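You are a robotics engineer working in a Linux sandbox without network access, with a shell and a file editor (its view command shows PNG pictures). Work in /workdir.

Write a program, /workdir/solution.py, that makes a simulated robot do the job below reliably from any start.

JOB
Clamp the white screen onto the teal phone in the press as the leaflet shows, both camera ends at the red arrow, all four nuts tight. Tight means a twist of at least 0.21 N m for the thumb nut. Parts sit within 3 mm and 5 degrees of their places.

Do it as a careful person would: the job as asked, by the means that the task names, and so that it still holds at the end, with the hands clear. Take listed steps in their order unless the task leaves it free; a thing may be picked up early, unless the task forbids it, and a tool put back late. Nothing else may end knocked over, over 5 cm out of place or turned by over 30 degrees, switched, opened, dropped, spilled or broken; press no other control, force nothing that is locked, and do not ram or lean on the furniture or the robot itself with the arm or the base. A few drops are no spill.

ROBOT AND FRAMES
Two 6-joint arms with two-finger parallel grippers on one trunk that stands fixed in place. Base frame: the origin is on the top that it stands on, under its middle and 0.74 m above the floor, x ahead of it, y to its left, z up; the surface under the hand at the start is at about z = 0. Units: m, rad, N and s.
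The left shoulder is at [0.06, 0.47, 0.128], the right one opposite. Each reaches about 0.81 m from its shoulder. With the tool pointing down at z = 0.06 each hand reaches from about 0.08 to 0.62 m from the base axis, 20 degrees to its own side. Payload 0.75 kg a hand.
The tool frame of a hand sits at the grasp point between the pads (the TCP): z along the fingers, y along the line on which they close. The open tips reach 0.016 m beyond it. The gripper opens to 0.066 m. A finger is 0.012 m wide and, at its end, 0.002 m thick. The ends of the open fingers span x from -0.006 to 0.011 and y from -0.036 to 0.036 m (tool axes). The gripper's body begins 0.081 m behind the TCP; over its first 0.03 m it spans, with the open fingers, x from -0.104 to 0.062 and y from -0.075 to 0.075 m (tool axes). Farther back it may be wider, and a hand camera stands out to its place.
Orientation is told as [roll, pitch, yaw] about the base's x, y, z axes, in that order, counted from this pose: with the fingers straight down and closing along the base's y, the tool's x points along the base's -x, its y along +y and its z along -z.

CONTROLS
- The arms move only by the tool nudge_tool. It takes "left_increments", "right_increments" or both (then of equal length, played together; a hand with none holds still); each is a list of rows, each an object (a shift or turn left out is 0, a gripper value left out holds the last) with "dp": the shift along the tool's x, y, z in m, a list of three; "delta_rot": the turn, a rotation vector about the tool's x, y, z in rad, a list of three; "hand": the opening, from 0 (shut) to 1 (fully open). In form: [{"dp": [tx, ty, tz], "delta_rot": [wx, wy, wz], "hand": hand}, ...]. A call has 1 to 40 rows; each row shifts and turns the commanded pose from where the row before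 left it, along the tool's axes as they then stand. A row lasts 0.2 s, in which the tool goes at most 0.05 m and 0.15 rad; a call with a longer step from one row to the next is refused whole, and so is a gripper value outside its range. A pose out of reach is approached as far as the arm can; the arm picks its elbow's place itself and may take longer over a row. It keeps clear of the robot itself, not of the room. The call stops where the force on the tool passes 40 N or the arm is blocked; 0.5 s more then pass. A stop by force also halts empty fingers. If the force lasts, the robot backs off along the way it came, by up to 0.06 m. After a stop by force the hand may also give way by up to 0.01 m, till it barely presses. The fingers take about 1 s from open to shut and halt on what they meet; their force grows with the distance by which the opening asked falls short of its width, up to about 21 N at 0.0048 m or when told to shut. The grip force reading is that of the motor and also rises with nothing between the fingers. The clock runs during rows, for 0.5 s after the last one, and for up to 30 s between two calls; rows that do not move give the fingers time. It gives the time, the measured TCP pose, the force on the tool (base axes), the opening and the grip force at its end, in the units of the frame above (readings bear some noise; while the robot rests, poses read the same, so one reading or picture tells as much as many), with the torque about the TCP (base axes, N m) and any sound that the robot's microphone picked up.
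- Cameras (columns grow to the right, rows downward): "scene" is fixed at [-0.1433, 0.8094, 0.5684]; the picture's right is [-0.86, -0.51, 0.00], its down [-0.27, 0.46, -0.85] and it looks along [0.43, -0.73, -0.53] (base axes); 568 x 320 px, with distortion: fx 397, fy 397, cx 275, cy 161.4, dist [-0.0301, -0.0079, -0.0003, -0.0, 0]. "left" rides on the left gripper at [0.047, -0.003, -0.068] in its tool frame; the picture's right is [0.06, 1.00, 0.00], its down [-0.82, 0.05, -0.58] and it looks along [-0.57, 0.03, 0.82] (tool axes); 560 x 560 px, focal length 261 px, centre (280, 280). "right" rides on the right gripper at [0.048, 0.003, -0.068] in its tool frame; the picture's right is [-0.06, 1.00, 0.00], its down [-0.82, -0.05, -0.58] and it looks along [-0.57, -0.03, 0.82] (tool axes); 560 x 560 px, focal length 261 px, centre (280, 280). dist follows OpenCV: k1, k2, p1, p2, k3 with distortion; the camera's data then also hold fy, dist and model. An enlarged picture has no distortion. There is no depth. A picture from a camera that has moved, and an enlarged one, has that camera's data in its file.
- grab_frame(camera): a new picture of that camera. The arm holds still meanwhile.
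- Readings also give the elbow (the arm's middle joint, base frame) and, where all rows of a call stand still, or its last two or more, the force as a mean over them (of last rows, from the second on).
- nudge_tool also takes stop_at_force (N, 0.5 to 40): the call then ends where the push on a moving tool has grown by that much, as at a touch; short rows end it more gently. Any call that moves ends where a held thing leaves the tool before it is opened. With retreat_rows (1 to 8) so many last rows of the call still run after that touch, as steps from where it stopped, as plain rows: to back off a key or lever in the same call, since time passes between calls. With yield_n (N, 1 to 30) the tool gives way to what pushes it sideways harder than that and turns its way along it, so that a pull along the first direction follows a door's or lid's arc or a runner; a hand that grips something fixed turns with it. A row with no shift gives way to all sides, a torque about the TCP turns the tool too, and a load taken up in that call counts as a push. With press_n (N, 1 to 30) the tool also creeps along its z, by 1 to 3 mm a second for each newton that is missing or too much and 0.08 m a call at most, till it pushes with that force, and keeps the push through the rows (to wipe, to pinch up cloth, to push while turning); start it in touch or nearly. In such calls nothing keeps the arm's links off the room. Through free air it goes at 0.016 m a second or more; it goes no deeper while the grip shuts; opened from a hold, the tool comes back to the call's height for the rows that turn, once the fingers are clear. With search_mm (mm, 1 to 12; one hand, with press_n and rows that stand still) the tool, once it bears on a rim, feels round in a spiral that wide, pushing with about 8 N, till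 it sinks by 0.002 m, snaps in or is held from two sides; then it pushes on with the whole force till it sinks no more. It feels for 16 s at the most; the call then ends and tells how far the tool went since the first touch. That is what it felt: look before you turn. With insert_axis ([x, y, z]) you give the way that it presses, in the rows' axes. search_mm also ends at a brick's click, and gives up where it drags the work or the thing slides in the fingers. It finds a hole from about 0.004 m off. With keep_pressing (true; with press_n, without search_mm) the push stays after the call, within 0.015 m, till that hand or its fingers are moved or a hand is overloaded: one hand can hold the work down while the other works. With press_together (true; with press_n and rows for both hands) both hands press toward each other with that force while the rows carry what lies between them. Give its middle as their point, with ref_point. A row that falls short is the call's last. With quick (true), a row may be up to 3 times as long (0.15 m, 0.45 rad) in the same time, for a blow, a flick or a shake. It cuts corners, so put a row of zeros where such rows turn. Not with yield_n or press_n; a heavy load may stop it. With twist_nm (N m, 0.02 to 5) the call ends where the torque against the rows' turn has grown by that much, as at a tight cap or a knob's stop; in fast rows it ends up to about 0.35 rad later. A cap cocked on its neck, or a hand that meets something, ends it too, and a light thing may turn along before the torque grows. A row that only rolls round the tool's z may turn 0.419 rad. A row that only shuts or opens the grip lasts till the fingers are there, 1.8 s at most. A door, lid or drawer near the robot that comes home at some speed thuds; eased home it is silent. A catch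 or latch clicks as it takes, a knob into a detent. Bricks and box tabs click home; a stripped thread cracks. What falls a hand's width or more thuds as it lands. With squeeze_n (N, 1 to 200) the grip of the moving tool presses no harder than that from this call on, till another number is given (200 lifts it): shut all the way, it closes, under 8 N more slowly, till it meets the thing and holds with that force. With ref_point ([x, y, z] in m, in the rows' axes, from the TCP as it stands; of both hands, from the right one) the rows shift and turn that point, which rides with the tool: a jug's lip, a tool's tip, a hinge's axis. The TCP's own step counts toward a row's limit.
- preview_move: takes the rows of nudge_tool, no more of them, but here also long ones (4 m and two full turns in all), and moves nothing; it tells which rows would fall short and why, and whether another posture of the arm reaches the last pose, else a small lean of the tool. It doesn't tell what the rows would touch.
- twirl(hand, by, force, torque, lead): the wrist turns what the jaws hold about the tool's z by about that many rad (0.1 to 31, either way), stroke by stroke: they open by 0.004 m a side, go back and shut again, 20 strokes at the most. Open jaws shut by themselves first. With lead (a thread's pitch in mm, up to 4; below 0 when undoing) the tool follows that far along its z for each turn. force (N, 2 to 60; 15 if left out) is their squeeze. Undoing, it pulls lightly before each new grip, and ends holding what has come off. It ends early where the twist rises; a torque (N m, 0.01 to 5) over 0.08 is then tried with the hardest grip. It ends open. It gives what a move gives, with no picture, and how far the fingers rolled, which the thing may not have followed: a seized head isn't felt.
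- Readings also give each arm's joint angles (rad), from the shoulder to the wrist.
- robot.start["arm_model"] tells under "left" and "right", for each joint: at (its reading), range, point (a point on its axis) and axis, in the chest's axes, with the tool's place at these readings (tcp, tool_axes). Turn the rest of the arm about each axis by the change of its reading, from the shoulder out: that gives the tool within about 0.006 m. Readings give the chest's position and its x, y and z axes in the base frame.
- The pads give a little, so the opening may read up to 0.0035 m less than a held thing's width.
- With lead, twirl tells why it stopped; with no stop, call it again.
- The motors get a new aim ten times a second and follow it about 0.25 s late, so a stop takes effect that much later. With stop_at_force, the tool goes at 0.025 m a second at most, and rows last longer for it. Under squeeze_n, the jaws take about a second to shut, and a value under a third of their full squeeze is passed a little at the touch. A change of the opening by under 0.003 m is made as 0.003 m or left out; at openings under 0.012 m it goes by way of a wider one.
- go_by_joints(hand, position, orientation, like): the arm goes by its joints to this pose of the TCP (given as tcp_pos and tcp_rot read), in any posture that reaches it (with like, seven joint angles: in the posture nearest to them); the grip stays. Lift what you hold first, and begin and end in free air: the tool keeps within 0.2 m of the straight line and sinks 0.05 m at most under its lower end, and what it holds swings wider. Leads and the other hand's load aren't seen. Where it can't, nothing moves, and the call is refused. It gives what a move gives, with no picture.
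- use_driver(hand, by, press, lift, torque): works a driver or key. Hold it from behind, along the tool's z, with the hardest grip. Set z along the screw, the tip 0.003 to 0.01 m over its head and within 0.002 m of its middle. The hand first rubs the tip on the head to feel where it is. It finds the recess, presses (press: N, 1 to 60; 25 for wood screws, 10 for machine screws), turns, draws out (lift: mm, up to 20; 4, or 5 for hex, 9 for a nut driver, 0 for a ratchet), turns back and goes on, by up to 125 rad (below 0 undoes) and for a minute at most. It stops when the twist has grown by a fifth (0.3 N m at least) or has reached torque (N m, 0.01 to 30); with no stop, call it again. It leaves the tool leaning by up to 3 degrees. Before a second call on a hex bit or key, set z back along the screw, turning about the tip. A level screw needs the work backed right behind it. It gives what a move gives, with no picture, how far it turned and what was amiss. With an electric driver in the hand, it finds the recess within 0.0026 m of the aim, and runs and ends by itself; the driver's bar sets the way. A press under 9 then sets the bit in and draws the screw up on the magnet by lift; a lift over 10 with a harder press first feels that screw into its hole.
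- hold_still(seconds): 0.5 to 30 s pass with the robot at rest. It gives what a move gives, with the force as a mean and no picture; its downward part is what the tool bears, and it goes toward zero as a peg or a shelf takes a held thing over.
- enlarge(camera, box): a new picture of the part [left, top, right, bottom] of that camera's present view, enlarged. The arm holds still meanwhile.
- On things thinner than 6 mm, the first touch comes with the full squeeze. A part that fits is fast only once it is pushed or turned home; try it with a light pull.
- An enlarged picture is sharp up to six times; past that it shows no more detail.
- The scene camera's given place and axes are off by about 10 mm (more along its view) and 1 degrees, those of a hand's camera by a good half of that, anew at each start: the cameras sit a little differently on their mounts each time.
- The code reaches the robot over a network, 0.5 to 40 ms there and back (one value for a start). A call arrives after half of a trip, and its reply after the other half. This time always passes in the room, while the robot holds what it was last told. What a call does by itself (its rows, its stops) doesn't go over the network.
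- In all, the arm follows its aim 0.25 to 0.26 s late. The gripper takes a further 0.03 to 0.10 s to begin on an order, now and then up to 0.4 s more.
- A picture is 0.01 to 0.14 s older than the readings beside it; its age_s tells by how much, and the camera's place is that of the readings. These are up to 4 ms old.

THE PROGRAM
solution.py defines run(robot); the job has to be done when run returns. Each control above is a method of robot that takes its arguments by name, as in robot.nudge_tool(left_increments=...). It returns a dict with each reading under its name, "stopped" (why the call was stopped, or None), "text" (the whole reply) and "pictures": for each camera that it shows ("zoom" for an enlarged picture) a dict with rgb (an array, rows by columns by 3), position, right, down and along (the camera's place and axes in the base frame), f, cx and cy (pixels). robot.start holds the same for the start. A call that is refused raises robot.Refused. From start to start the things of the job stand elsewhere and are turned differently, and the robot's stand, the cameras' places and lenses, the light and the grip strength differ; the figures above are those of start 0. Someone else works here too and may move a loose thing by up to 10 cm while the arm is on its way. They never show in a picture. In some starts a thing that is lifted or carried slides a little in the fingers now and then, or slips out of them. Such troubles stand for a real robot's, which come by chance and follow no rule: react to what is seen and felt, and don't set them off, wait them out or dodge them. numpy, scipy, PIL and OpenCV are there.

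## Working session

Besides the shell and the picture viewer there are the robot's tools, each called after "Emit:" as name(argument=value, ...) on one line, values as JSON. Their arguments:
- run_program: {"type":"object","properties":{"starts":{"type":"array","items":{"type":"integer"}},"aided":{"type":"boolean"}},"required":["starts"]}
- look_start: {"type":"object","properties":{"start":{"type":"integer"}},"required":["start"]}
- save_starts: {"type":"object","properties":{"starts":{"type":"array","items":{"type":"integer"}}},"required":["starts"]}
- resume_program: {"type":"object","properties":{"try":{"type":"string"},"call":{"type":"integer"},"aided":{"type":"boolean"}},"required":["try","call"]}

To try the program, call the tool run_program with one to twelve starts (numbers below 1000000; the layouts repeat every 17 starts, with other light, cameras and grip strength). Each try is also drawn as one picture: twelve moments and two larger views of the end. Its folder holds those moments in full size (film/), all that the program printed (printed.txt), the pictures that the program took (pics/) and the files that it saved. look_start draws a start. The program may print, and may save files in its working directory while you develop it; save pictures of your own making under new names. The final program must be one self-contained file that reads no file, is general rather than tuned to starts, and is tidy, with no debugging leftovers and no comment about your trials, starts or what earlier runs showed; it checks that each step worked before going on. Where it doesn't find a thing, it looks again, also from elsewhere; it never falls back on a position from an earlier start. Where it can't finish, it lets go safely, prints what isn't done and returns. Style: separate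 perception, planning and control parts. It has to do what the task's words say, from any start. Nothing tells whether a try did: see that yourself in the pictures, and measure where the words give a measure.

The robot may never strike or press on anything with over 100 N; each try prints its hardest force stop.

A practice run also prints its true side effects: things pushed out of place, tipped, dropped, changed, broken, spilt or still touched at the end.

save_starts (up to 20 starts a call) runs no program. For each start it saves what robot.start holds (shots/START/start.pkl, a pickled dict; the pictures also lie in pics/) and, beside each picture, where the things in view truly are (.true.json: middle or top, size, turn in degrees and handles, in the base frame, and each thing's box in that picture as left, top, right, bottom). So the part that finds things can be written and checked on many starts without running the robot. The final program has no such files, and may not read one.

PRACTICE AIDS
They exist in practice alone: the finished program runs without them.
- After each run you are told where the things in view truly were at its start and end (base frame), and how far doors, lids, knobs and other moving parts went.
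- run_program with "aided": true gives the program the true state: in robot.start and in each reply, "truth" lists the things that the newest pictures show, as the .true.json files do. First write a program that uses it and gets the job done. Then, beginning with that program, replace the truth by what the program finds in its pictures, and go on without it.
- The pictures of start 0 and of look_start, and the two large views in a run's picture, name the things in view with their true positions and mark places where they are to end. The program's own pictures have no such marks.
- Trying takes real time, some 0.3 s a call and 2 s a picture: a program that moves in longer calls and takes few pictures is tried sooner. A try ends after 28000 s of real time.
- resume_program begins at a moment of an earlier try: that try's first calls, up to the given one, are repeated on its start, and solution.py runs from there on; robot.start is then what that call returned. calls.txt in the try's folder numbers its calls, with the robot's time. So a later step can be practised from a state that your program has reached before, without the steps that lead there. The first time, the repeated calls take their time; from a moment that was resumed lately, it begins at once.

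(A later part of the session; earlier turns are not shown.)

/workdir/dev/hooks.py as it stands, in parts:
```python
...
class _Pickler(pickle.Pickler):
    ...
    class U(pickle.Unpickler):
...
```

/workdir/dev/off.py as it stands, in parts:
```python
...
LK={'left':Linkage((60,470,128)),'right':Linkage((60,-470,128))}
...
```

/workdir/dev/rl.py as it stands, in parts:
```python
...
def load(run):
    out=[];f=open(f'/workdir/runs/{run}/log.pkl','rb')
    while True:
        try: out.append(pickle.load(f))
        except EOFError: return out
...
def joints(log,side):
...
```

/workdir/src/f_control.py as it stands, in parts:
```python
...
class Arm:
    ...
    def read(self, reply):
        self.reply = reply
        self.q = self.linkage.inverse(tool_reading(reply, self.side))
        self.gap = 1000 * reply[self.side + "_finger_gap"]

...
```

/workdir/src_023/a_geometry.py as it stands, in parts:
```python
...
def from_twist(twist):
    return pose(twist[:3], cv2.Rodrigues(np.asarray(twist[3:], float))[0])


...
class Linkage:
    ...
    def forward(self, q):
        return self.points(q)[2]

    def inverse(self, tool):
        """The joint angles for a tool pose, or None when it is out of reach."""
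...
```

```bash
cd /workdir; cat tmp/o.sh; cat tmp/p.py; cat tmp/d6.py; cat tmp/dr.py; cat tmp/lay.py; cat dev/ck.py
```

```text
#!/bin/bash
# o.sh RUN first last [grep]
grep -v "ODD nudge_tool None" /workdir/runs/$1/out.txt | awk -F'[][ ]' -v a=$2 -v b=$3 '$2>=a && $2<=b' | grep -E "${4:-.}" | sed 's/array//g;s/  */ /g;s/(the readings.*//;s/; the commanded.*//' | cut -c1-140
# p.py RUN side first last: true-ish tool pose, force
exec(open('/workdir/dev/ck.py').read())
run,side,a,b=sys.argv[1],sys.argv[2],int(sys.argv[3]),int(sys.argv[4]);job=job_before(run,a);prev=None
for c in range(a,b+1):
    n,kw,r=entry(run,c)
    if n!='nudge_tool' or side+'_increments' not in kw or (len(kw[side+'_increments'])==1 and len(sys.argv)<6): continue
    q=LK[side].inverse(rdt(r,side));T=job.calibration.tool(side,q)
    B=[(np.round(np.array(t['centre'][:2])*1e3),t['yaw']) for t in r.get('truth',[]) if 'base' in t['name']]
    print(c,len(kw[side+'_increments']),T[:3,3].round(1),'tilt',np.degrees(T[:2,2]).round(1),'yaw %.0f'%np.degrees(yaw_of(T)),'bend %.2f'%(q[2]-.196),'gap %.1f'%(r[side+'_finger_gap']*1e3),r[side+'_wrist_force'],*B)
exec(open('/workdir/dev/rl.py').read())
log=load(sys.argv[1]);J=joints(log,sys.argv[2]);prev=None
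np.set_printoptions(precision=1)
for i,n,a,q,A,M,r in J:
    if prev and int(sys.argv[3])<=i<=int(sys.argv[4]) and (n>1 or abs(q-prev[1]).max()>0.002): print('%3d %2d'%(i,n),'daim',' '.join('%6.1f'%x for x in (a-prev[0])*1e3),'| dq',' '.join('%6.1f'%x for x in (q-prev[1])*1e3),'| lead',' '.join('%5.1f'%x for x in (a-q)*1e3),'|',(A-M)[:3,3],r[sys.argv[2]+'_wrist_force'])
    prev=a,q
exec(open('/workdir/dev/ck.py').read())
import json,time
KN={'corner block':BLOCK,'spacer':SLEEVE,'thumb nut':NUT,'pressure':PLATE,'silicone':PAD,'phone':PHONE,'bezel':BEZEL,'touch':SCREEN,'cushion':CUSHION}
def world_of(s):
    job=job_at('023_start16',60);w=job.world;w.parts=[];w.fixtures=w.fixtures[:1]
    T={}
    for f in glob.glob(f'/workdir/shots/{s}/pics/*.true.json'):
        d=json.load(open(f)); d=d if isinstance(d,list) else d.get('things',d)
        for t in d: T[(t['name'],tuple(t['centre']))]=t
    for t in T.values():
        c=np.array(t['centre'])*1e3;a=np.radians(t['yaw'])
        if 'base' in t['name']: job.calibration.state[:3]=c[0],c[1],a;continue
        k=[k for n,k in KN.items() if n in t['name']]
        if k: w.parts.append(Part(k[0],level_pose(c[0],c[1],k[0].rest,a)))
    return job
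if __name__=='__main__':
  for s in (4,12,13,16,7,14):
    job=world_of(s);p=job.calibration.press();t=time.time()
    r=job.planner.drag(p)
    if r:
        side,g,pl=r;T=p@g
        print(s,'stretch %.0f -> %.0f'%(job.planner.stretch(p),job.planner.stretch(pl[-1])),side,'steps',len(pl)-1,'move',error(pl[-1],p),'grip',T[:3,3],'tilt %.0f'%np.degrees(np.pi-tilt_of(T)),'way',(inv(T)@pl[-1]@g)[:3,3],'room %.0f %.0f'%(job.planner.room_round_press(p),job.planner.room_round_press(pl[-1])),'%.1fs'%(time.time()-t),len(job.world.parts))
    else: print(s,job.planner.stretch(p),None)
import json,glob,numpy as np
for s in range(17):
    T={}
    for f in glob.glob(f'shots/{s}/pics/*.true.json'):
        d=json.load(open(f)); d=d if isinstance(d,list) else d.get('things',d)
        for t in d: T[(t['name'],tuple(t['centre']))]=t
    T=list(T.values())
    b=[t for t in T if 'base' in t['name']][0]
    c=np.array(b['centre'][:2])*1e3;a=np.radians(b['yaw']);R=np.array([[np.cos(a),-np.sin(a)],[np.sin(a),np.cos(a)]])
    st=c+np.array([[86.1,46],[-86.1,46],[86.1,-46],[-86.1,-46]])@R.T
    d=np.minimum(np.linalg.norm(st-(60,470),axis=1),np.linalg.norm(st-(60,-470),axis=1))
    near=[]
    for t in T:
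        if t is b: continue
        l=abs((np.array(t['centre'][:2])*1e3-c)@R)-(102,64)
        e=np.linalg.norm(l.clip(0))
        if e<70 or 'mat' in t['name'] or 'plate' in t['name']: near.append('%s%s %d'%(t['name'][:9],(np.array(t['centre'][:2])*1e3).round().astype(int).tolist(),e)+(' y%d'%t['yaw'] if e>=70 else ''))
    print(s,c.round(),b['yaw'],np.sort(d).round(),near)
print([t for t in T if 'mat' in t['name'] or 'base' in t['name']])
exec(open('/workdir/dev/rl.py').read())
exec(open('/workdir/dev/hooks.py').read())
def job_at(run,n): return load_job(open(f'/workdir/runs/{run}/ck_{n}.pkl','rb').read(),None)
import re
_logs={}
def offset(run):
    m=re.findall(r'_RESUME = \((\d+)',open(f'/workdir/runs/{run}/solution.py').read());return int(m[0]) if m else 0
def entry(run,call):
    if run not in _logs: _logs.clear();_logs[run]=load(run),offset(run)
    log,off=_logs[run];return log[min(call-off,len(log)-1)]
def view_at(run,call,world=None):
    while entry(run,call)[0] not in('grab_frame','enlarge'): call-=1
    n,kw,r=entry(run,call);a=kw['camera'];k=call
    while a+'_tcp_pos' not in entry(run,k)[2]: k-=1
    p=entry(run,k)[2];v=View(pic(r),a,LK[a].inverse(rdt(p,a)),p[a+'_finger_gap']*1e3)
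    return world.prepare(v) if world else v
def job_before(run,call):
    ns=sorted(int(re.findall(r'ck_(\d+)',f)[0]) for f in glob.glob(f'/workdir/runs/{run}/ck_*.pkl'))
    return job_at(run,max([n for n in ns if n<=call] or ns[:1]))
```

```bash
cd /workdir; for s in 12 0 13 16; do echo == $s; grep -E "PLAN|TROUBLE|ODD|stretch" runs/027_start$s/out.txt | cut -c1-190 | tail -22; done
```

```text
== 12
[141 201s] PLAN corner block right cost 0.24 tilt 0 seat [322.35 -14.26]
[172 244s] PLAN corner block right cost 0.92 tilt 18 seat [372.64 -14.82]
[176 254s] PLAN corner block right cost 0.18 tilt 0 seat [372.64 -14.82]
[207 294s] PLAN corner block right cost 1.82 tilt 30 seat [323.74 102.68]
[236 334s] PLAN silicone pad left cost 3.18 tilt 6 seat [348.21  43.78]
[277 393s] PLAN phone left cost 0.64 tilt 0 seat [348.74  43.77]
[311 433s] PLAN bezel left cost 0.61 tilt 0 seat [348.45  43.84]
[340 460s] PLAN screen left cost 0.65 tilt 0 seat [348.42  43.82]
[369 490s] PLAN cushion left cost 0.62 tilt 0 seat [348.35  43.6 ]
[398 518s] PLAN sleeve right cost 0.00 tilt 0 seat [300.88 -41.53]
[429 553s] PLAN sleeve left cost 0.00 tilt 0 seat [303.63 130.  ]
[461 593s] PLAN sleeve right cost 0.07 tilt 0 seat [393.5  -42.24]
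[492 629s] PLAN sleeve left cost 0.16 tilt 6 seat [395.94 129.88]
[525 672s] PLAN pressure plate right cost 0.51 tilt 12 seat [349.04  43.47]
[549 702s] ODD nudge_tool stopped in row 2 (right hand): the force on the tool passed its limit at 40 N (the readings are from after the stop); the commanded pose is now the measured one []
[549 702s] TROUBLE stopped in row 2 (right hand): the force on the tool passed its limit at 40 N (the readings are from after the stop); the commanded pose is now the measured one
[551 705s] ODD nudge_tool stopped in row 3 (right hand): the force on the tool passed its limit at 40 N (the readings are from after the stop); the commanded pose is now the measured one []
[601 808s] TROUBLE no arm can bring a pressure plate to its seat
[603 812s] TROUBLE no arm can bring a pressure plate to its seat
[605 816s] TROUBLE no arm can bring a pressure plate to its seat
[607 819s] TROUBLE no arm can bring a pressure plate to its seat
[609 822s] TROUBLE no arm can bring a pressure plate to its seat
== 0
[124 191s] PLAN corner block right cost 0.42 tilt 0 seat [418.01 -27.96]
[155 229s] PLAN corner block right cost 0.08 tilt 0 table [200.   0.]
[176 256s] PLAN corner block left cost 0.05 tilt 0 seat [430.54  88.24]
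[209 298s] PLAN silicone pad left cost 3.22 tilt 6 seat [399.3   32.75]
[241 335s] PLAN phone left cost 0.78 tilt 0 seat [399.17  32.58]
[276 374s] PLAN bezel left cost 0.73 tilt 0 seat [399.22  32.87]
[309 408s] PLAN screen left cost 0.78 tilt 0 seat [399.25  32.92]
[338 438s] PLAN cushion left cost 0.74 tilt 0 seat [399.28  33.03]
[367 466s] PLAN sleeve left cost 0.00 tilt 0 seat [362.71 123.53]
[398 498s] PLAN sleeve right cost 0.00 tilt 0 seat [344.66 -47.29]
[431 536s] PLAN sleeve right cost 0.11 tilt 6 seat [436.87 -57.77]
[463 568s] PLAN sleeve right cost 0.12 tilt 6 table [200.   0.]
[483 592s] PLAN sleeve left cost 0.05 tilt 0 seat [454.76 114.27]
[515 632s] PLAN pressure plate right cost 0.71 tilt 18 seat [399.57  33.11]
[538 666s] ODD nudge_tool stopped in row 2 (right hand): the force on the tool passed its limit at 40 N (the readings are from after the stop); the commanded pose is now the measured one []
[538 666s] TROUBLE stopped in row 2 (right hand): the force on the tool passed its limit at 40 N (the readings are from after the stop); the commanded pose is now the measured one
[540 669s] ODD nudge_tool stopped in row 3 (right hand): the force on the tool passed its limit at 40 N (the readings are from after the stop); the commanded pose is now the measured one []
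[650 901s] TROUBLE no pressure plate is to be seen
[743 1053s] TROUBLE no pressure plate is to be seen
[838 1234s] TROUBLE no pressure plate is to be seen
[933 1399s] TROUBLE no pressure plate is to be seen
[1028 1581s] TROUBLE no pressure plate is to be seen
== 13
[291 408s] PLAN phone left cost 1.79 tilt 18 seat [411.18 -45.6 ]
[323 452s] PLAN bezel left cost 1.46 tilt 18 seat [411.22 -45.81]
[353 483s] PLAN screen left cost 1.64 tilt 18 seat [411.21 -45.98]
[383 521s] PLAN cushion left cost 1.49 tilt 18 seat [411.34 -46.13]
[415 552s] PLAN sleeve right cost 0.00 tilt 0 seat [ 399.57 -143.13]
[447 590s] PLAN sleeve right cost 0.22 tilt 6 seat [336.62  18.05]
[479 624s] PLAN sleeve right cost 0.27 tilt 6 seat [ 484.11 -109.33]
[510 660s] PLAN sleeve right cost 1.90 tilt 30 seat [421.77  51.28]
[542 702s] ODD nudge_tool stopped in row 3 (right hand): it sank and bears again, or is held from two sides; the commanded pose is now the measured one []
[548 709s] PLAN pressure plate right cost 0.21 tilt 6 seat [410.51 -46.8 ]
[585 757s] PLAN thumb nut right cost 0.02 tilt 0 seat [ 398.49 -142.6 ]
[712 919s] PLAN thumb nut right cost 0.27 tilt 0 seat [ 485.19 -109.87]
[953 1181s] PLAN thumb nut right cost 0.38 tilt 0 seat [337.57  17.45]
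[971 1205s] ODD nudge_tool stopped in row 3 (right hand): the force on the tool passed its limit at 40 N (the readings are from after the stop); the commanded pose is now the measured one []
[971 1205s] TROUBLE stopped in row 3 (right hand): the force on the tool passed its limit at 40 N (the readings are from after the stop); the commanded pose is now the measured one
[972 1207s] ODD nudge_tool stopped in row 5 (right hand): the force on the tool passed its limit at 40 N (the readings are from after the stop); the commanded pose is now the measured one []
[974 1209s] PLAN thumb nut right cost 0.35 tilt 0 seat [337.21  16.63]
[1009 1253s] TROUBLE the thumb nut is not as it should be in the fingers
[1024 1281s] TROUBLE a nut is missing from its stud
[1138 1510s] TROUBLE no thumb nut is to be seen
[1233 1681s] TROUBLE no thumb nut is to be seen
[1333 1848s] TROUBLE no thumb nut is to be seen
== 16
[679 898s] PLAN thumb nut right cost 0.02 tilt 0 seat [272.84 -60.87]
[809 1059s] PLAN thumb nut right cost 0.63 tilt 0 seat [444.57 -48.62]
[832 1088s] TROUBLE a pose is out of the right arm's reach
[841 1101s] PLAN thumb nut right cost 0.64 tilt 0 seat [445.04 -48.9 ]
[860 1129s] ODD nudge_tool stopped in row 3 (right hand): the force on the tool passed its limit at 40 N (the readings are from after the stop); the commanded pose is now the measured one []
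[860 1129s] TROUBLE stopped in row 3 (right hand): the force on the tool passed its limit at 40 N (the readings are from after the stop); the commanded pose is now the measured one
[869 1143s] PLAN thumb nut right cost 0.64 tilt 0 seat [445.17 -49.03]
[891 1174s] TROUBLE a pose is out of the right arm's reach
[900 1187s] PLAN thumb nut right cost 0.62 tilt 0 seat [444.92 -49.5 ]
[910 1205s] ODD nudge_tool stopped in row 6 (right hand): the held thing left the tool; the commanded pose is now the measured one []
[910 1205s] TROUBLE stopped in row 6 (right hand): the held thing left the tool; the commanded pose is now the measured one
[912 1208s] PLAN thumb nut right cost 0.63 tilt 0 seat [444.92 -49.5 ]
[1065 1384s] PLAN thumb nut left cost 0.81 tilt 0 seat [439.14  40.63]
[1069 1394s] PLAN thumb nut right cost 0.81 tilt 0 table [200.   0.]
[1073 1406s] PLAN thumb nut right cost 0.81 tilt 0 table [200.   0.]
[1093 1433s] PLAN thumb nut left cost 0.81 tilt 0 seat [439.14  40.63]
[1132 1486s] TROUBLE the nut is not to be seen on its stud
[1145 1506s] TROUBLE a nut is missing from its stud
[1256 1724s] TROUBLE no thumb nut is to be seen
[1351 1875s] TROUBLE no thumb nut is to be seen
[1446 2040s] TROUBLE no thumb nut is to be seen
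[1541 2190s] TROUBLE no thumb nut is to be seen
```

```bash
cd /workdir; python tmp/p.py 027_start12 right 526 552; python tmp/p.py 027_start0 right 516 541; python tmp/p.py 027_start13 right 954 973; python tmp/p.py 027_start16 right 810 862
```

```text
527 21 [347.5  43.7 102.6] tilt [ 0.2 10.2] yaw -91 bend 0.54 gap 65.3 [-13.6, -22.8, -5.1] (array([350.,  43.]), -91.0)
530 11 [ 462.  -223.7  103.2] tilt [ 0.1 12.4] yaw -94 bend 1.31 gap 65.3 [14.1, 7.5, 0.6] (array([350.,  43.]), -91.0)
533 4 [ 460.8 -221.6   66.6] tilt [ 0.6 11.8] yaw -94 bend 1.37 gap 65.3 [2.7, 2.1, 6.1] (array([350.,  43.]), -91.0)
536 2 [ 460.5 -221.3   65. ] tilt [ 0.7 11.6] yaw -93 bend 1.38 gap 40.3 [2.8, 0.8, 4.5] (array([350.,  43.]), -91.0)
537 7 [ 461.7 -220.7   33.1] tilt [ 0.7 12. ] yaw -94 bend 1.42 gap 40.3 [2.5, 2.5, 5.8] (array([350.,  43.]), -91.0)
538 2 [ 461.5 -221.4   31.6] tilt [ 0.9 11.9] yaw -94 bend 1.42 gap 19.7 [0.5, 1.5, 5.8] (array([350.,  43.]), -91.0)
539 7 [ 458.9 -224.    91.1] tilt [-0.3 10.9] yaw -95 bend 1.33 gap 19.7 [1.0, 1.0, -14.8] (array([350.,  43.]), -91.0)
542 11 [349.5  44.8  91.2] tilt [0.2 9.7] yaw -91 bend 0.53 gap 19.7 [-14.3, -25.6, -10.9] (array([350.,  43.]), -91.0)
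547 2 [350.   44.   75.2] tilt [-1.  10.3] yaw -91 bend 0.59 gap 19.7 [19.2, 33.8, -4.2] (array([350.,  43.]), -91.0)
548 3 [348.1  44.   78.9] tilt [-0.9 10.1] yaw -91 bend 0.58 gap 19.7 [8.7, 16.9, -18.9] (array([350.,  43.]), -91.0)
549 5 [348.4  43.8  78.6] tilt [-0.9 10.1] yaw -91 bend 0.58 gap 19.7 [-7.6, -12.1, -6.6] (array([350.,  43.]), -91.0)
550 6 [347.2  43.1 114.8] tilt [-1.6  8.5] yaw -91 bend 0.37 gap 19.7 [-16.4, -26.7, -13.1] (array([350.,  42.]), -91.0)
551 22 [338.   38.2  90.2] tilt [-2.8  5.8] yaw -92 bend 0.46 gap 19.7 [-15.5, -25.5, -9.7] (array([350.,  42.]), -91.0)
552 2 [339.2  39.   92.1] tilt [-2.7  6.2] yaw -92 bend 0.45 gap 27.7 [-11.0, -19.4, -6.2] (array([350.,  42.]), -91.0)
517 18 [399.7  32.7 102.4] tilt [ 1.6 16.3] yaw -96 bend 0.60 gap 65.8 [-14.9, -18.9, -3.7] (array([401.,  31.]), -96.0)
520 12 [ 508.8 -319.8  103.8] tilt [15.2  7.7] yaw -156 bend 1.49 gap 65.8 [14.1, 4.0, 0.8] (array([401.,  31.]), -96.0)
523 5 [ 512.6 -316.6   67.3] tilt [16.   7.4] yaw -156 bend 1.54 gap 65.8 [3.0, -0.8, 5.0] (array([401.,  31.]), -96.0)
526 2 [ 512.2 -316.5   65.7] tilt [15.8  7.3] yaw -155 bend 1.54 gap 40.7 [0.3, -0.9, 4.2] (array([401.,  31.]), -96.0)
527 7 [ 512.6 -315.3   33.6] tilt [15.9  7.5] yaw -155 bend 1.58 gap 40.7 [3.2, -0.6, 4.8] (array([401.,  31.]), -96.0)
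528 2 [ 512.3 -315.9   32.8] tilt [16.   7.5] yaw -155 bend 1.58 gap 19.8 [-0.9, -1.0, 7.8] (array([401.,  31.]), -96.0)
529 7 [ 510.1 -315.6   91.8] tilt [14.5  7.2] yaw -155 bend 1.49 gap 19.8 [1.1, 0.1, -15.2] (array([401.,  31.]), -96.0)
532 29 [400.   32.5  77.1] tilt [ 0.9 13.6] yaw -96 bend 0.57 gap 19.9 [18.3, 20.6, 1.6] (array([401.,  31.]), -96.0)
537 6 [398.4  32.8  79.1] tilt [ 1.8 12.7] yaw -96 bend 0.56 gap 19.8 [10.6, 15.1, -15.0] (array([401.,  31.]), -96.0)
538 2 [398.5  32.6  77.9] tilt [ 2.2 13.2] yaw -96 bend 0.59 gap 19.8 [-14.7, -17.3, -9.8] (array([401.,  31.]), -96.0)
539 6 [397.7  30.9 116.5] tilt [ 1.6 11.7] yaw -96 bend 0.39 gap 19.8 [-18.5, -24.8, -12.8] (array([401.,  31.]), -96.0)
540 22 [386.9  24.3  90.6] tilt [-0.4  8.6] yaw -96 bend 0.48 gap 19.9 [-11.3, -14.2, -6.2] (array([401.,  31.]), -96.0)
541 2 [388.7  25.4  98.3] tilt [-0.1  9.2] yaw -96 bend 0.46 gap 27.8 [-16.2, -18.9, -5.0] (array([401.,  31.]), -96.0)
954 8 [ 332.2 -117.    94.1] tilt [0.5 0.4] yaw -138 bend 1.34 gap 66.0 [9.4, 11.6, -0.5] (array([412., -44.]), 111.0)
957 6 [ 328.8 -120.2   39.8] tilt [ 0.2 -0. ] yaw -139 bend 1.43 gap 66.0 [1.3, 1.2, 4.5] (array([412., -44.]), 111.0)
960 2 [ 328.2 -120.8   37.6] tilt [ 0.2 -0. ] yaw -139 bend 1.44 gap 41.1 [-0.7, -2.5, 2.9] (array([412., -44.]), 111.0)
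961 5 [ 329.4 -119.4   19.5] tilt [0.3 0.3] yaw -139 bend 1.46 gap 41.1 [0.4, 0.5, 4.3] (array([412., -44.]), 111.0)
962 2 [ 328.7 -119.8   18.4] tilt [ 0.2 -0. ] yaw -139 bend 1.46 gap 27.0 [-3.4, -5.1, 3.0] (array([412., -44.]), 111.0)
963 7 [ 329.9 -118.7   91.6] tilt [ 0.2 -0.1] yaw -139 bend 1.34 gap 27.0 [3.1, 3.4, -6.1] (array([412., -44.]), 111.0)
966 33 [338.6  17.6  89.8] tilt [-0.4 -0.5] yaw 31 bend 0.48 gap 27.0 [-10.9, -21.0, -4.2] (array([412., -44.]), 111.0)
971 3 [334.4  15.7  76. ] tilt [-0.7 -0.9] yaw 31 bend 0.55 gap 25.2 [-11.7, -22.1, -9.1] (array([412., -44.]), 111.0)
972 5 [332.2  13.3  76.4] tilt [-2.8 -3.8] yaw 31 bend 0.43 gap 25.2 [9.3, 18.7, 9.6] (array([410., -46.]), 112.0)
973 2 [332.7  13.3  81. ] tilt [-2.6 -3.7] yaw 31 bend 0.42 gap 33.3 [-10.5, -18.6, -4.1] (array([410., -46.]), 112.0)
810 16 [ 226.4 -126.3   91.7] tilt [0.5 0.1] yaw -125 bend 1.63 gap 65.9 [6.9, 13.0, -0.2] (array([354.,  -4.]), 5.0)
813 6 [ 223.7 -124.    42.5] tilt [-0.   0.4] yaw -133 bend 1.71 gap 65.9 [0.1, 2.3, 5.6] (array([354.,  -4.]), 5.0)
816 2 [ 223.2 -124.7   41. ] tilt [-0.2  0.2] yaw -133 bend 1.71 gap 40.8 [-1.5, -2.5, 2.4] (array([354.,  -4.]), 5.0)
817 3 [ 226.3 -125.4   35.8] tilt [ 0.3 -0.1] yaw -125 bend 1.71 gap 40.8 [-1.2, -0.9, 3.5] (array([354.,  -4.]), 5.0)
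818 4 [ 226.1 -124.7   20.1] tilt [0.3 0. ] yaw -125 bend 1.73 gap 40.8 [0.6, 1.4, 6.1] (array([354.,  -4.]), 5.0)
819 2 [ 225.9 -124.7   19.7] tilt [ 0.3 -0.1] yaw -125 bend 1.73 gap 25.1 [-0.3, 0.4, 7.4] (array([354.,  -4.]), 5.0)
820 7 [ 226.1 -125.    89.6] tilt [-0.  -0.2] yaw -125 bend 1.63 gap 25.1 [-0.3, 1.3, -8.9] (array([354.,  -4.]), 5.0)
823 32 [446.3 -49.7  88. ] tilt [-0.4 -0.3] yaw 17 bend 0.40 gap 25.1 [-19.3, -20.5, -5.6] (array([354.,  -4.]), 5.0)
828 3 [431.2 -52.1  83.7] tilt [-0.2 -0.1] yaw 18 bend 0.58 gap 25.1 [21.1, 21.9, 1.0] (array([354.,  -4.]), 5.0)
833 4 [430.9 -52.4 117.6] tilt [-0.2 -0.1] yaw 18 bend 0.46 gap 25.1 [-19.2, -20.7, -6.1] (array([354.,  -4.]), 5.0)
834 13 [ 322.7 -179.8   93.9] tilt [-5.9 -0.2] yaw 18 bend 1.53 gap 25.1 [9.8, 11.3, -1.4] (array([354.,  -4.]), 5.0)
837 7 [ 320.6 -179.3   33.6] tilt [-6.2 -0.3] yaw 18 bend 1.62 gap 25.1 [-0.1, -0.5, 4.8] (array([354.,  -4.]), 5.0)
838 5 [ 323.7 -179.6   20.2] tilt [-6.  -0.5] yaw 18 bend 1.62 gap 25.1 [1.2, 2.3, 4.2] (array([354.,  -4.]), 5.0)
839 2 [ 324.6 -178.9   20. ] tilt [-5.9 -0.3] yaw 17 bend 1.62 gap 25.1 [6.4, 5.5, -1.4] (array([354.,  -4.]), 5.0)
840 2 [ 324.5 -178.9   20.1] tilt [-5.9 -0.3] yaw 17 bend 1.62 gap 34.3 [4.8, 4.5, -1.6] (array([354.,  -4.]), 5.0)
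841 7 [ 324.5 -179.4   92.3] tilt [-5.7 -0.3] yaw 17 bend 1.52 gap 34.3 [-0.5, 0.9, -8.3] (array([354.,  -4.]), 5.0)
842 30 [ 321.4 -179.9   93.6] tilt [0.1 0.2] yaw -127 bend 1.59 gap 65.9 [9.6, 10.7, -0.2] (array([354.,  -4.]), 5.0)
845 6 [ 325.9 -179.    42.9] tilt [-0.  -0.1] yaw -128 bend 1.65 gap 65.9 [1.3, 1.7, 5.4] (array([354.,  -4.]), 5.0)
848 2 [ 325.7 -179.4   41.1] tilt [ 0.1 -0.1] yaw -128 bend 1.66 gap 41.0 [2.2, 2.8, 3.6] (array([354.,  -4.]), 5.0)
849 2 [ 323.6 -177.3   36.4] tilt [0.  0.2] yaw -127 bend 1.67 gap 41.0 [2.1, 0.6, 5.3] (array([354.,  -4.]), 5.0)
850 4 [ 323.8 -177.6   19.2] tilt [0.3 0.1] yaw -127 bend 1.69 gap 41.0 [-0.8, 0.1, 4.6] (array([354.,  -4.]), 5.0)
851 2 [ 323.7 -177.7   18.9] tilt [0.3 0.1] yaw -127 bend 1.69 gap 25.4 [-0.9, -1.0, 5.3] (array([354.,  -4.]), 5.0)
852 7 [ 323.9 -178.6   89. ] tilt [ 0.2 -0.6] yaw -127 bend 1.58 gap 25.4 [-0.6, -0.5, -8.5] (array([354.,  -4.]), 5.0)
855 30 [445.9 -49.2  88.9] tilt [-0.4 -0.7] yaw 17 bend 0.38 gap 25.4 [-19.8, -20.7, -4.9] (array([354.,  -4.]), 5.0)
860 3 [440.4 -52.6  75.9] tilt [-0.4 -0.8] yaw 17 bend 0.52 gap 25.1 [-18.6, -20.1, -4.6] (array([353.,  -5.]), 4.0)
861 5 [440.9 -52.9 110.5] tilt [-0.8 -1.2] yaw 17 bend 0.33 gap 25.1 [-19.3, -20.7, -7.1] (array([353.,  -5.]), 4.0)
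862 16 [ 318.9 -179.3   93.3] tilt [-0.1  0.3] yaw 18 bend 1.60 gap 25.1 [9.7, 11.3, -0.8] (array([353.,  -5.]), 4.0)
```

```bash
cd /workdir; python tmp/d6.py 027_start12 right 536 552; python tmp/d6.py 027_start0 right 526 541; python tmp/d6.py 027_start13 right 962 973; cat dev/rl.py
```

```text
536  2 daim    0.0    0.0    0.0    0.0    0.0    0.0 | dq    2.9    0.5    3.6   -5.4   -6.9    1.9 | lead  -1.1   9.5   0.1  -3.5  -3.0   5.8 | [ 0.5 -1.1 -4.6] [2.8, 0.8, 4.5]
537  7 daim   -6.5   46.9   45.2   17.2  -92.5  -18.3 | dq   -2.8   48.1   38.8   17.8  -87.7  -18.7 | lead  -4.8   8.3   6.6  -4.0  -7.7   6.1 | [ 0.2 -3.4 -5.7] [2.5, 2.5, 5.8]
538  2 daim    0.0    0.0    0.0    0.0    0.0    0.0 | dq   -0.5   -0.5    6.5   -0.5   -8.0    0.8 | lead  -4.4   8.8   0.0  -3.5   0.2   5.3 | [ 0.5 -2.7 -4.2] [0.5, 1.5, 5.8]
539  7 daim    1.7 -128.8 -119.2  -27.4  197.5   55.7 | dq    0.8  -75.5  -95.6  -28.7  193.2   54.0 | lead  -3.5 -44.5 -23.5  -2.2   4.5   6.9 | [ 7.   1.5 28.1] [1.0, 1.0, -14.8]
542 11 daim  546.6  488.8 -779.2  -97.3  262.9  540.9 | dq  548.6  457.1 -792.2 -105.2  270.0  550.5 | lead  -5.6 -12.4  -9.4   5.8  -4.1  -3.1 | [ 3.5  1.5 10.7] [-14.3, -25.6, -10.9]
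543  1 daim    0.0    0.0    0.0    0.0    0.0    0.0 | dq   -0.0    2.3   -4.0   -0.0    1.7    0.1 | lead  -5.6 -14.7  -5.3   5.8  -5.8  -3.2 | [ 3.3  1.2 10.8] [-14.0, -25.5, -10.6]
545  1 daim    0.0    0.0    0.0    0.0    0.0    0.0 | dq   -0.4   -1.4    2.5    1.0   -2.8   -0.6 | lead  -5.2 -13.4  -7.8   4.8  -2.9  -2.6 | [ 3.2  1.1 10.7] [-13.4, -22.9, -10.6]
547  2 daim  -13.1  -60.0   80.7   26.3  -63.1  -26.4 | dq   -9.7   -0.9   56.1   25.7  -51.2  -23.7 | lead  -8.7 -72.5  16.8   5.5 -14.8  -5.4 | [ 4.7 -0.2 38. ] [19.2, 33.8, -4.2]
548  3 daim    7.3  -20.2  -29.1   -8.7   30.2   15.7 | dq    4.2   -2.5   -8.2   -4.5   14.0    8.8 | lead  -5.6 -90.1  -4.1   1.3   1.4   1.5 | [ 4.   0.8 54.7] [8.7, 16.9, -18.9]
549  5 daim   -7.1  -15.8   41.1    7.3  -30.3  -13.3 | dq   -0.6   -0.0    1.1    0.1   -1.0   -0.7 | lead -12.0 -105.9  35.9   8.5 -27.9 -11.1 | [ 5.4 -1.7 51.7] [-7.6, -12.1, -6.6]
550  6 daim   12.6  149.0 -248.5  -13.0  214.5   34.9 | dq    2.8   47.7 -213.6   -5.4  194.8   21.2 | lead  -2.2  -4.6   1.1   0.9  -8.1   2.6 | [1.7 0.7 2.6] [-16.4, -26.7, -13.1]
551 22 daim  272.2 -1262.1 1843.4  -38.9 -678.0  224.3 | dq   11.8   -7.7   93.8   -8.6  -36.0   15.8 | lead 258.1 -1259.0 1750.6 -29.4 -650.0 211.1 | [-217.7 -260.3   14.8] [-15.5, -25.5, -9.7]
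552  2 daim -258.1 1259.0 -1750.6   29.4  650.0 -211.1 | dq   -2.2    1.7   -9.2    3.4    1.5   -3.9 | lead   2.2  -1.7   9.2  -3.4  -1.5   3.9 | [-1.2 -0.9 -1.9] [-11.0, -19.4, -6.2]
526  2 daim    0.0    0.0    0.0    0.0    0.0    0.0 | dq    0.4    3.2   -0.7   -0.4    1.5   -0.2 | lead   6.0   4.7   5.2 -23.5 -11.9  15.3 | [ 0.2 -0.6 -3.5] [0.3, -0.9, 4.2]
527  7 daim   -1.1   55.3   44.1   10.0  -99.7  -18.7 | dq    1.7   52.9   39.4    7.9  -95.0  -17.7 | lead   3.3   7.1   9.9 -21.3 -16.6  14.3 | [-0.8 -1.7 -5.7] [3.2, -0.6, 4.8]
528  2 daim    0.0    0.0    0.0    0.0    0.0    0.0 | dq   -1.1   -0.3    3.9    0.9   -4.6   -1.1 | lead   4.4   7.3   6.0 -22.2 -12.0  15.4 | [-0.5 -1.1 -4.9] [-0.9, -1.0, 7.8]
529  7 daim    3.3 -142.0 -116.9  -13.3  214.8   19.3 | dq    1.0  -82.7  -98.0   -9.5  206.5   19.2 | lead   6.7 -52.0 -13.0 -26.1  -3.7  15.4 | [ 5.3  0.6 29.1] [1.1, 0.1, -15.2]
530  1 daim    0.0    0.0    0.0    0.0    0.0    0.0 | dq   -0.2   -0.4   -2.7    0.3    2.3   -1.1 | lead   6.9 -51.6 -10.2 -26.4  -6.0  16.6 | [ 4.9  0.5 28.1] [0.3, 0.2, -15.1]
532 29 daim  620.2  559.8 -857.7   97.4  408.6 -421.4 | dq  624.7  561.2 -915.5   76.7  439.0 -397.6 | lead   2.4 -52.9  47.6  -5.7 -36.4  -7.2 | [-0.3 -0.4 16.9] [18.3, 20.6, 1.6]
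537  6 daim   10.6  -28.4  -38.2  -33.3   34.0   25.8 | dq   10.7   -2.3   -4.1  -26.0    6.8   15.3 | lead   2.3 -79.0  13.4 -13.1  -9.2   3.3 | [ 1.6  0.1 43.1] [10.6, 15.1, -15.0]
538  2 daim   -7.3    2.3   43.4    8.4  -33.5  -15.2 | dq   -0.0  -13.5   30.7   -0.2  -27.9   -5.1 | lead  -5.0 -63.2  26.2  -4.5 -14.7  -6.9 | [ 3.1 -2.6 29.6] [-14.7, -17.3, -9.8]
539  6 daim    5.2  106.1 -248.9   -2.2  211.8   32.5 | dq    1.7   37.6 -203.7  -10.0  193.2   28.4 | lead  -1.5   5.3 -19.0   3.3   3.8  -2.8 | [1.6 1.6 3.2] [-18.5, -24.8, -12.8]
540 22 daim  149.0 -1330.9 1884.3   -6.9 -616.4   88.4 | dq    9.6   -5.3   89.7   -4.3  -19.3    3.0 | lead 137.9 -1320.3 1775.6   0.7 -593.3  82.6 | [-230.7 -264.4   15.7] [-11.3, -14.2, -6.2]
541  2 daim -137.9 1320.3 -1775.6   -0.7  593.3  -82.6 | dq   -2.2   -1.0  -22.5    2.5   11.2    0.4 | lead   2.2   1.0  22.5  -2.5 -11.2  -0.4 | [-1.8 -1.1 -7.7] [-16.2, -18.9, -5.0]
962  2 daim    0.0    0.0    0.0    0.0    0.0    0.0 | dq    1.1    2.7   -0.5   -1.1    3.1    1.8 | lead   0.3  14.8   0.2   0.9   6.4   1.6 | [-2.  -2.2 -6.7] [-3.4, -5.1, 3.0]
963  7 daim    0.8 -133.5 -118.6    0.9  209.3   -1.2 | dq   -0.7  -95.1 -112.8   -0.4  209.9    1.1 | lead   1.7 -23.6  -5.6   2.2   5.8  -0.7 | [-0.3  1.6 12.2] [3.1, 3.4, -6.1]
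966 33 daim  133.9  529.7 -852.0    7.3  365.1 -2836.9 | dq  132.6  503.5 -865.9    6.5  376.1 -2832.4 | lead   2.8   4.0   8.0   3.4  -4.2  -5.4 | [-2.4  0.4 -4.6] [-10.9, -21.0, -4.2]
971  3 daim   13.3 -137.2  211.1    3.9 -114.5   18.6 | dq    4.5  -15.8   76.0    0.5  -51.3    1.8 | lead  11.5 -118.7 145.9   6.9 -68.8  11.3 | [-12.7  -6.9  22.2] [-11.7, -22.1, -9.1]
972  5 daim  -11.5  156.9 -318.4   -6.9  221.2  -10.7 | dq   -0.9   64.2 -120.9    6.6  118.7    0.4 | lead   0.9 -26.1 -51.6  -6.6  33.7   0.1 | [ 2.4  2.5 29.9] [9.3, 18.7, 9.6]
973  2 daim   -0.9   26.1   51.6    6.6  -33.7   -0.1 | dq    0.1    0.2  -15.9   -2.3   13.6    0.2 | lead  -0.1  -0.2  15.9   2.3 -13.6  -0.2 | [-0.5  0.  -4.6] [-10.5, -18.6, -4.1]
# read a run's log
exec(open('/workdir/dev/off.py').read())
def load(run):
    out=[];f=open(f'/workdir/runs/{run}/log.pkl','rb')
    while True:
        try: out.append(pickle.load(f))
        except EOFError: return out
def pic(r):
    p=list(r['pictures'].values())[0];return {**p,'rgb':cv2.imdecode(np.frombuffer(p['rgb'],'u1'),1)}
def joints(log,side):
    aim=rdt(log[0][2],side);out=[]
    for i,(n,kw,r) in enumerate(log):
        if n!='nudge_tool' or side+'_increments' not in kw: continue
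        for row in kw[side+'_increments']: aim=aim@from_twist(np.r_[np.array(row.get('dp',(0,0,0)))*1e3,row.get('delta_rot',(0,0,0))])
        M=rdt(r,side)
        out.append((i,len(kw[side+'_increments']),LK[side].inverse(aim),LK[side].inverse(M),aim,M,r))
        if r['stopped']: aim=M
    return out
```

```bash
cd /workdir; cat dev/off.py; cat > tmp/w1.py <<'E'
exec(open('/workdir/dev/rl.py').read())
from scipy.optimize import least_squares
np.set_printoptions(precision=2,suppress=True,linewidth=200)
def jac(L,q):
    T=L.forward(q);J=np.zeros((6,6))
    for k in range(6):
        d=np.zeros(6);d[k]=1e-5;U=L.forward(q+d)
        J[:3,k]=(U-T)[:3,3]/1e-2;J[3:,k]=Rotation.from_matrix(U[:3,:3]@T[:3,:3].T).as_rotvec()/1e-5
    return J
run,side,last=sys.argv[1],sys.argv[2],int(sys.argv[3])
log=load(run);J=[e for e in joints(log,side) if e[0]<=last]
for k,e in enumerate(J):
    if e[6]['stopped']: J=J[:k];break
L=LK[side]
J=[e for e in J if e[3][2]>1.1]
tau=np.array([-jac(L,e[3]).T@np.r_[e[6][side+'_wrist_force'],e[6][side+'_ft_torque']] for e in J])
def leads(p): return np.array([L.inverse(from_twist(p[:6])@e[4])-e[3] for e in J])
def res(p): return ((leads(p)-tau/p[6:12]-p[12:18])*1e3).ravel()
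r=least_squares(res,np.r_[np.zeros(6),[100]*3,[20]*3,np.zeros(6)],loss='soft_l1',x_scale='jac')
print(len(J),'T',r.x[:3],r.x[3:6]*1e3,'K',r.x[6:12],'off',r.x[12:]*1e3)
R=r.fun.reshape(-1,6);print('rms',R.std(0),'lead sd',leads(r.x).std(0)*1e3)
for e,x,l,t in list(zip(J,R,leads(r.x),tau))[::max(1,len(J)//40)]: print(e[0],x,'|',l*1e3,'|',t)
E
python tmp/w1.py 027_start0 right 520
```

```text
# offline helpers
import pickle,sys,glob
from PIL import Image
for f in sorted(glob.glob('/workdir/src/*.py')): exec(compile(open(f).read(),f,'exec'))
np.set_printoptions(precision=2,suppress=True,linewidth=170)
LK={'left':Linkage((60,470,128)),'right':Linkage((60,-470,128))}
def rdt(r,a): return pose(np.array(r[a+'_tcp_pos'])*1e3,Rotation.from_euler('xyz',r[a+'_tcp_rot']).as_matrix()@FINGERS_DOWN)
def campose(p):
    u,_,v=np.linalg.svd(np.c_[p['right'],p['down'],p['along']]);return pose(np.array(p['position'])*1e3,u@v)
def mkview(l): a=l['arm'];return View(l['pic'],a,LK[a].inverse(rdt(l['r'],a)),l['r'][a+'_finger_gap']*1e3)
PAL=np.array([(128,0,128),(190,170,120),(255,255,255),(70,90,120),(0,0,0),(0,0,255),(0,220,255),(0,130,110),(255,0,0),(255,220,0),(60,60,60)],np.uint8)
def draw(v,items,S=1,labels=False,screens=()):
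    im=cv2.resize(PAL[v.labels] if labels else v.rgb,None,fx=S,fy=S,interpolation=cv2.INTER_CUBIC)
    for sh,T in items:
        e,p,_=Matcher(v,sh,screens).visible(T)
        for pts,c in((e[:,:3],(0,255,0)),(sh.patches[p],(255,0,255))):
            for u in v.project(transform(T,pts)): cv2.circle(im,tuple((((u+.5)*S-.5)*8).astype(int)),7,c,-1,cv2.LINE_AA,3)
    return np.ascontiguousarray(im[::-1,::-1])
def montage(ims,nc,path='/workdir/tmp/a.png',size=None):
    ims=[cv2.resize(i,(size,size),interpolation=cv2.INTER_AREA) if size else i for i in ims]
    while len(ims)%nc: ims.append(ims[0]*0)
    Image.fromarray(np.vstack([np.hstack(ims[i:i+nc]) for i in range(0,len(ims),nc)])).save(path)
def show(s): return 'None' if s is None else 'sup %.2f col %.2f seen %.2f merit %.2f'%(s.support,s.colour,s.seen,s.merit)
100 T [10.08  5.08  5.92] [ 15.02 -12.12 -15.13] K [  277.89   167.24   585.1   3744.79 24717.62    62.87] off [-13.28 -15.75  -6.3   -6.37  -4.12   4.2 ]
rms [ 2.74 14.46  5.27  4.52  5.16  4.52] lead sd [ 2.98 17.6   7.18  4.52  5.16  4.51]
1 [-1.3  -1.25  3.03  7.79 -1.08 -3.25] | [-15.81 -18.13   2.26   1.34  -5.12   0.57] | [-0.34 -0.19  3.23 -0.3   1.76 -0.02]
19 [ 2.12 19.81  0.38  4.81  7.31 -0.95] | [-10.18  -0.14 -12.3   -1.55   3.11   3.54] | [ 0.27 -0.7  -3.74  0.05 -1.97  0.02]
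22 [ 4.38  5.77 -9.26  5.07  1.7  -3.68] | [ -7.98 -17.73 -17.43  -1.25  -2.43  -0.09] | [ 0.25 -1.29 -1.1   0.2  -0.29 -0.04]
25 [ -0.1  -10.34  -5.22   8.77  12.67  -6.85] | [-12.56 -25.9   -5.35   2.44   8.67  -2.79] | [ 0.23  0.03  3.61  0.18  2.72 -0.01]
28 [-0.97  3.58 -4.76  7.16 11.64 -4.35] | [-15.04 -11.73  -7.19   0.72   7.58  -0.2 ] | [-0.22  0.07  2.26 -0.26  1.48 -0.  ]
31 [-0.04 13.24 -2.28  9.43  4.61  2.06] | [-13.95  -2.99  -8.82   2.99   0.52   5.25] | [-0.17 -0.08 -0.14 -0.26  0.55 -0.06]
37 [ -2.52 -25.63  -7.87   8.76   2.11  -4.18] | [-13.6  -36.35  -5.8    2.43  -1.88   0.54] | [0.61 0.84 4.9  0.16 3.28 0.03]
59 [ -4.3    4.97   0.45   7.96  -4.1  -11.91] | [-15.77  -8.23  -0.46   1.69  -8.15  -7.89] | [ 0.5   0.43  3.15  0.39  1.49 -0.01]
62 [-2.65 27.39 -3.6  11.48 -2.19 -5.46] | [-16.93  18.43  -6.91   5.07  -6.31  -0.37] | [-0.28  1.14  1.75 -0.15 -0.05  0.06]
65 [-4.38 24.62 -1.84 11.6  -1.8  -8.05] | [-18.56  12.86  -6.97   5.17  -5.93  -4.02] | [-0.25  0.67  0.68 -0.22 -0.31 -0.01]
67 [ -1.03  13.07   5.04  14.08  -3.28 -14.59] | [-13.58   4.7    1.47   7.77  -7.4   -9.81] | [ 0.2   1.24  1.6   0.21 -0.11  0.04]
69 [-1.19 14.15 -9.55  7.61  7.4  -3.04] | [-15.38 -10.57 -18.55   1.22   3.3    1.61] | [-0.25 -1.5  -1.58 -0.06  0.6   0.03]
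89 [-0.33 -8.82  6.12  4.04  3.69  2.25] | [-14.05 -23.95   5.44  -2.36  -0.33   6.73] | [-0.12  0.1   3.29 -0.09  2.32  0.02]
127 [ 2.11 19.64  2.82  0.84  0.35 -3.32] | [-10.38  -2.37 -10.71  -5.47  -3.88   0.89] | [ 0.22 -1.05 -4.23  0.24 -2.62  0.  ]
130 [ 0.46  3.51  1.78  1.77 -0.2   0.63] | [-14.41  -1.45  -1.9   -4.65  -4.32   5.07] | [-0.44  1.8   1.53 -0.19  0.04  0.02]
133 [ 2.81 17.24  1.69 -0.08 -4.82  6.1 ] | [-10.12  -3.69 -10.62  -6.44  -9.03  10.03] | [ 0.1  -0.87 -3.52  0.06 -2.27 -0.02]
135 [-1.73 -1.45  1.08  1.14 -0.51  3.67] | [-13.38  -1.1   -2.16  -5.22  -4.63   7.5 ] | [ 0.45  2.69  1.79  0.04  0.04 -0.02]
137 [ 1.57 -3.09 -9.83 -1.15  6.35  1.16] | [-12.46 -34.01 -18.52  -7.56   2.25   5.05] | [-0.21 -2.54 -1.4  -0.13  0.49 -0.02]
157 [ -3.49 -37.7    9.78   1.22 -11.67   0.82] | [-17.63 -51.36  11.8   -5.21 -15.64   5.66] | [-0.24  0.35  4.86 -0.21  3.69  0.04]
160 [-1.15  1.26 -6.57 -1.19  1.13  0.11] | [-15.71   0.32  -9.78  -7.63  -2.99   4.63] | [-0.36  2.48  1.81 -0.26  0.09  0.02]
163 [ 3.56 18.86 -1.65 -0.96 -2.65  0.05] | [-10.29  -5.45 -16.45  -7.35  -6.91   4.17] | [-0.16 -1.43 -4.98 -0.05 -3.47 -0.  ]
165 [-0.7  -9.33  0.84 -0.74 -1.78 -0.84] | [-11.09  -4.81  -1.5   -7.1   -5.89   2.8 ] | [ 0.8   3.39  2.31  0.07  0.16 -0.04]
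167 [  0.5  -16.52   5.04  -1.01  -1.66  -5.99] | [-11.25 -51.28  -4.28  -7.34  -5.77  -1.95] | [ 0.43 -3.18 -1.77  0.17  0.31 -0.01]
170 [ 0.18 -5.37 -4.58 -1.93  3.31 -6.7 ] | [-11.02 -34.34 -12.73  -8.25  -0.79  -3.21] | [ 0.58 -2.21 -1.09  0.16  0.42 -0.04]
173 [ -0.42 -17.05   2.89  -3.34  -7.34   1.16] | [-10.79  -0.14   3.62  -9.7  -11.43   5.95] | [0.81 5.46 4.11 0.07 0.53 0.04]
175 [-1.68 -0.14 -2.64 -1.04  2.49  1.46] | [-12.67 -19.25  -9.41  -7.37  -1.63   5.79] | [ 0.64 -0.56 -0.27  0.15  0.01  0.01]
177 [  2.43 -14.17   6.97  -0.25  -1.39   4.23] | [-11.71 -29.3    6.68  -6.73  -5.41   7.64] | [-0.24  0.1   3.51 -0.39  2.47 -0.05]
401 [ 7.82 19.42  1.31 -3.73 -8.52  4.27] | [ -4.35  -0.21 -11.25 -10.01 -12.73   8.39] | [ 0.31 -0.65 -3.66  0.32 -2.35 -0.  ]
404 [ 3.79  4.71  4.92 -1.45 -4.15  0.46] | [-8.28 -1.04  1.33 -7.75 -8.27  5.53] | [ 0.34  1.67  1.58  0.26 -0.    0.05]
407 [-3.31  7.31  0.91 -1.57 -1.88 -0.4 ] | [-17.87   3.06  -1.78  -7.96  -5.99   4.35] | [-0.35  1.92  2.11 -0.09  0.24  0.03]
409 [ 1.23  0.13 -4.96 -1.05  7.38  4.63] | [-11.37 -30.41 -14.23  -7.38   3.28   9.12] | [ 0.19 -2.47 -1.74  0.18  0.4   0.02]
412 [ 5.56 21.93  5.58 -0.36  3.   -0.28] | [-8.74 -5.56 -9.52 -6.69 -1.25  4.87] | [-0.28 -1.96 -5.15  0.18 -3.25  0.06]
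415 [ 4.89 16.8   2.7  -0.29  5.14  0.25] | [ -9.11  -4.88 -10.34  -6.62   0.91   4.61] | [-0.2  -0.99 -3.95  0.17 -2.79  0.01]
418 [ -0.76 -30.65 -10.31  -1.73   3.25  -0.74] | [-13.28 -38.6   -7.6   -8.12  -0.73   2.65] | [ 0.21  1.3   5.27 -0.08  3.61 -0.05]
422 [-0.57  6.81 -9.44  0.01  3.73  2.94] | [-13.66   3.96 -12.01  -6.41  -0.37   7.62] | [ 0.05  2.16  2.19 -0.15  0.57  0.03]
424 [-0.7   4.88 -9.7  -1.29  4.    6.77] | [-14.     4.1  -12.65  -7.65  -0.1   12.03] | [-0.    2.5   1.96  0.07  0.2   0.07]
426 [ -3.45 -20.06  -2.01   0.82  -5.45  -8.05] | [-15.65  -0.35   1.37  -5.58  -9.49  -4.63] | [ 0.3   5.93  5.67 -0.1   1.7  -0.05]
428 [-1.65 10.87 -0.09 -4.43  1.14  0.79] | [-13.16 -15.65 -13.23 -10.75  -3.07   5.29] | [ 0.49 -1.8  -4.    0.21 -2.23  0.02]
430 [ 1.63 -9.62 -5.91  0.95  5.63 -4.75] | [-13.07 -42.65 -15.27  -5.42   1.52   0.25] | [-0.39 -2.89 -1.79  0.01  0.13  0.05]
433 [ -1.19 -26.33  -4.23   1.63  -1.68  -2.26] | [-15.22 -40.12  -2.78  -4.8   -5.68   1.78] | [-0.21  0.33  4.54 -0.2   3.01 -0.01]
436 [-1.89  1.28  6.35 -2.74 -4.    1.38] | [-15.31  -4.6    2.24  -9.13  -8.12   6.22] | [-0.04  1.65  1.28 -0.06  0.03  0.04]
439 [-0.68 -1.73  1.28 -5.28 -1.78  3.37] | [-14.51  -2.42  -0.73 -11.71  -5.87   7.08] | [-0.15  2.52  2.51 -0.23  0.58 -0.03]
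441 [ 0.24 -7.87  1.2   0.38  1.03 -2.01] | [-12.05 -44.05  -8.42  -5.96  -3.08   1.5 ] | [ 0.27 -3.42 -1.95  0.12  0.26 -0.04]
467 [ 3.13 -6.33  1.19 -0.34 -1.9  -0.22] | [-9.87 -4.1  -1.17 -6.73 -6.    4.02] | [ 0.08  3.01  2.3  -0.06  0.43  0.  ]
470 [ 1.94  0.3   2.48 -0.83 -3.45 -0.11] | [-10.58  -5.8   -2.29  -7.22  -7.57   3.52] | [ 0.21  1.61  0.9  -0.07 -0.01 -0.04]
472 [ -0.47 -15.27   8.1    0.91 -10.11   1.94] | [-11.89  -8.52   6.32  -5.48 -14.21   6.01] | [ 0.52  3.76  2.65 -0.05  0.4  -0.01]
477 [  3.78 -19.38   0.64  -5.67  -1.59   5.36] | [ -8.84 -37.8   -0.73 -12.06  -5.61   9.71] | [ 0.18 -0.45  2.88 -0.05  2.39  0.01]
480 [-2.22 -9.01  6.49  0.22 -9.73  5.32] | [-15.66  -0.52   5.31  -6.12 -13.84  11.28] | [-0.04  4.05  3.    0.11  0.38  0.11]
482 [ 0.4  -4.11 -2.64 -3.26 -0.5   4.02] | [-12.94 -19.09  -7.1   -9.61  -4.59   8.34] | [-0.02  0.13  1.08  0.06  0.49  0.01]
484 [ 1.79 -8.57  4.65  1.43  0.71 -1.33] | [-12.39 -23.98   4.21  -5.05  -3.3    2.22] | [-0.25  0.06  3.43 -0.39  2.42 -0.04]
```

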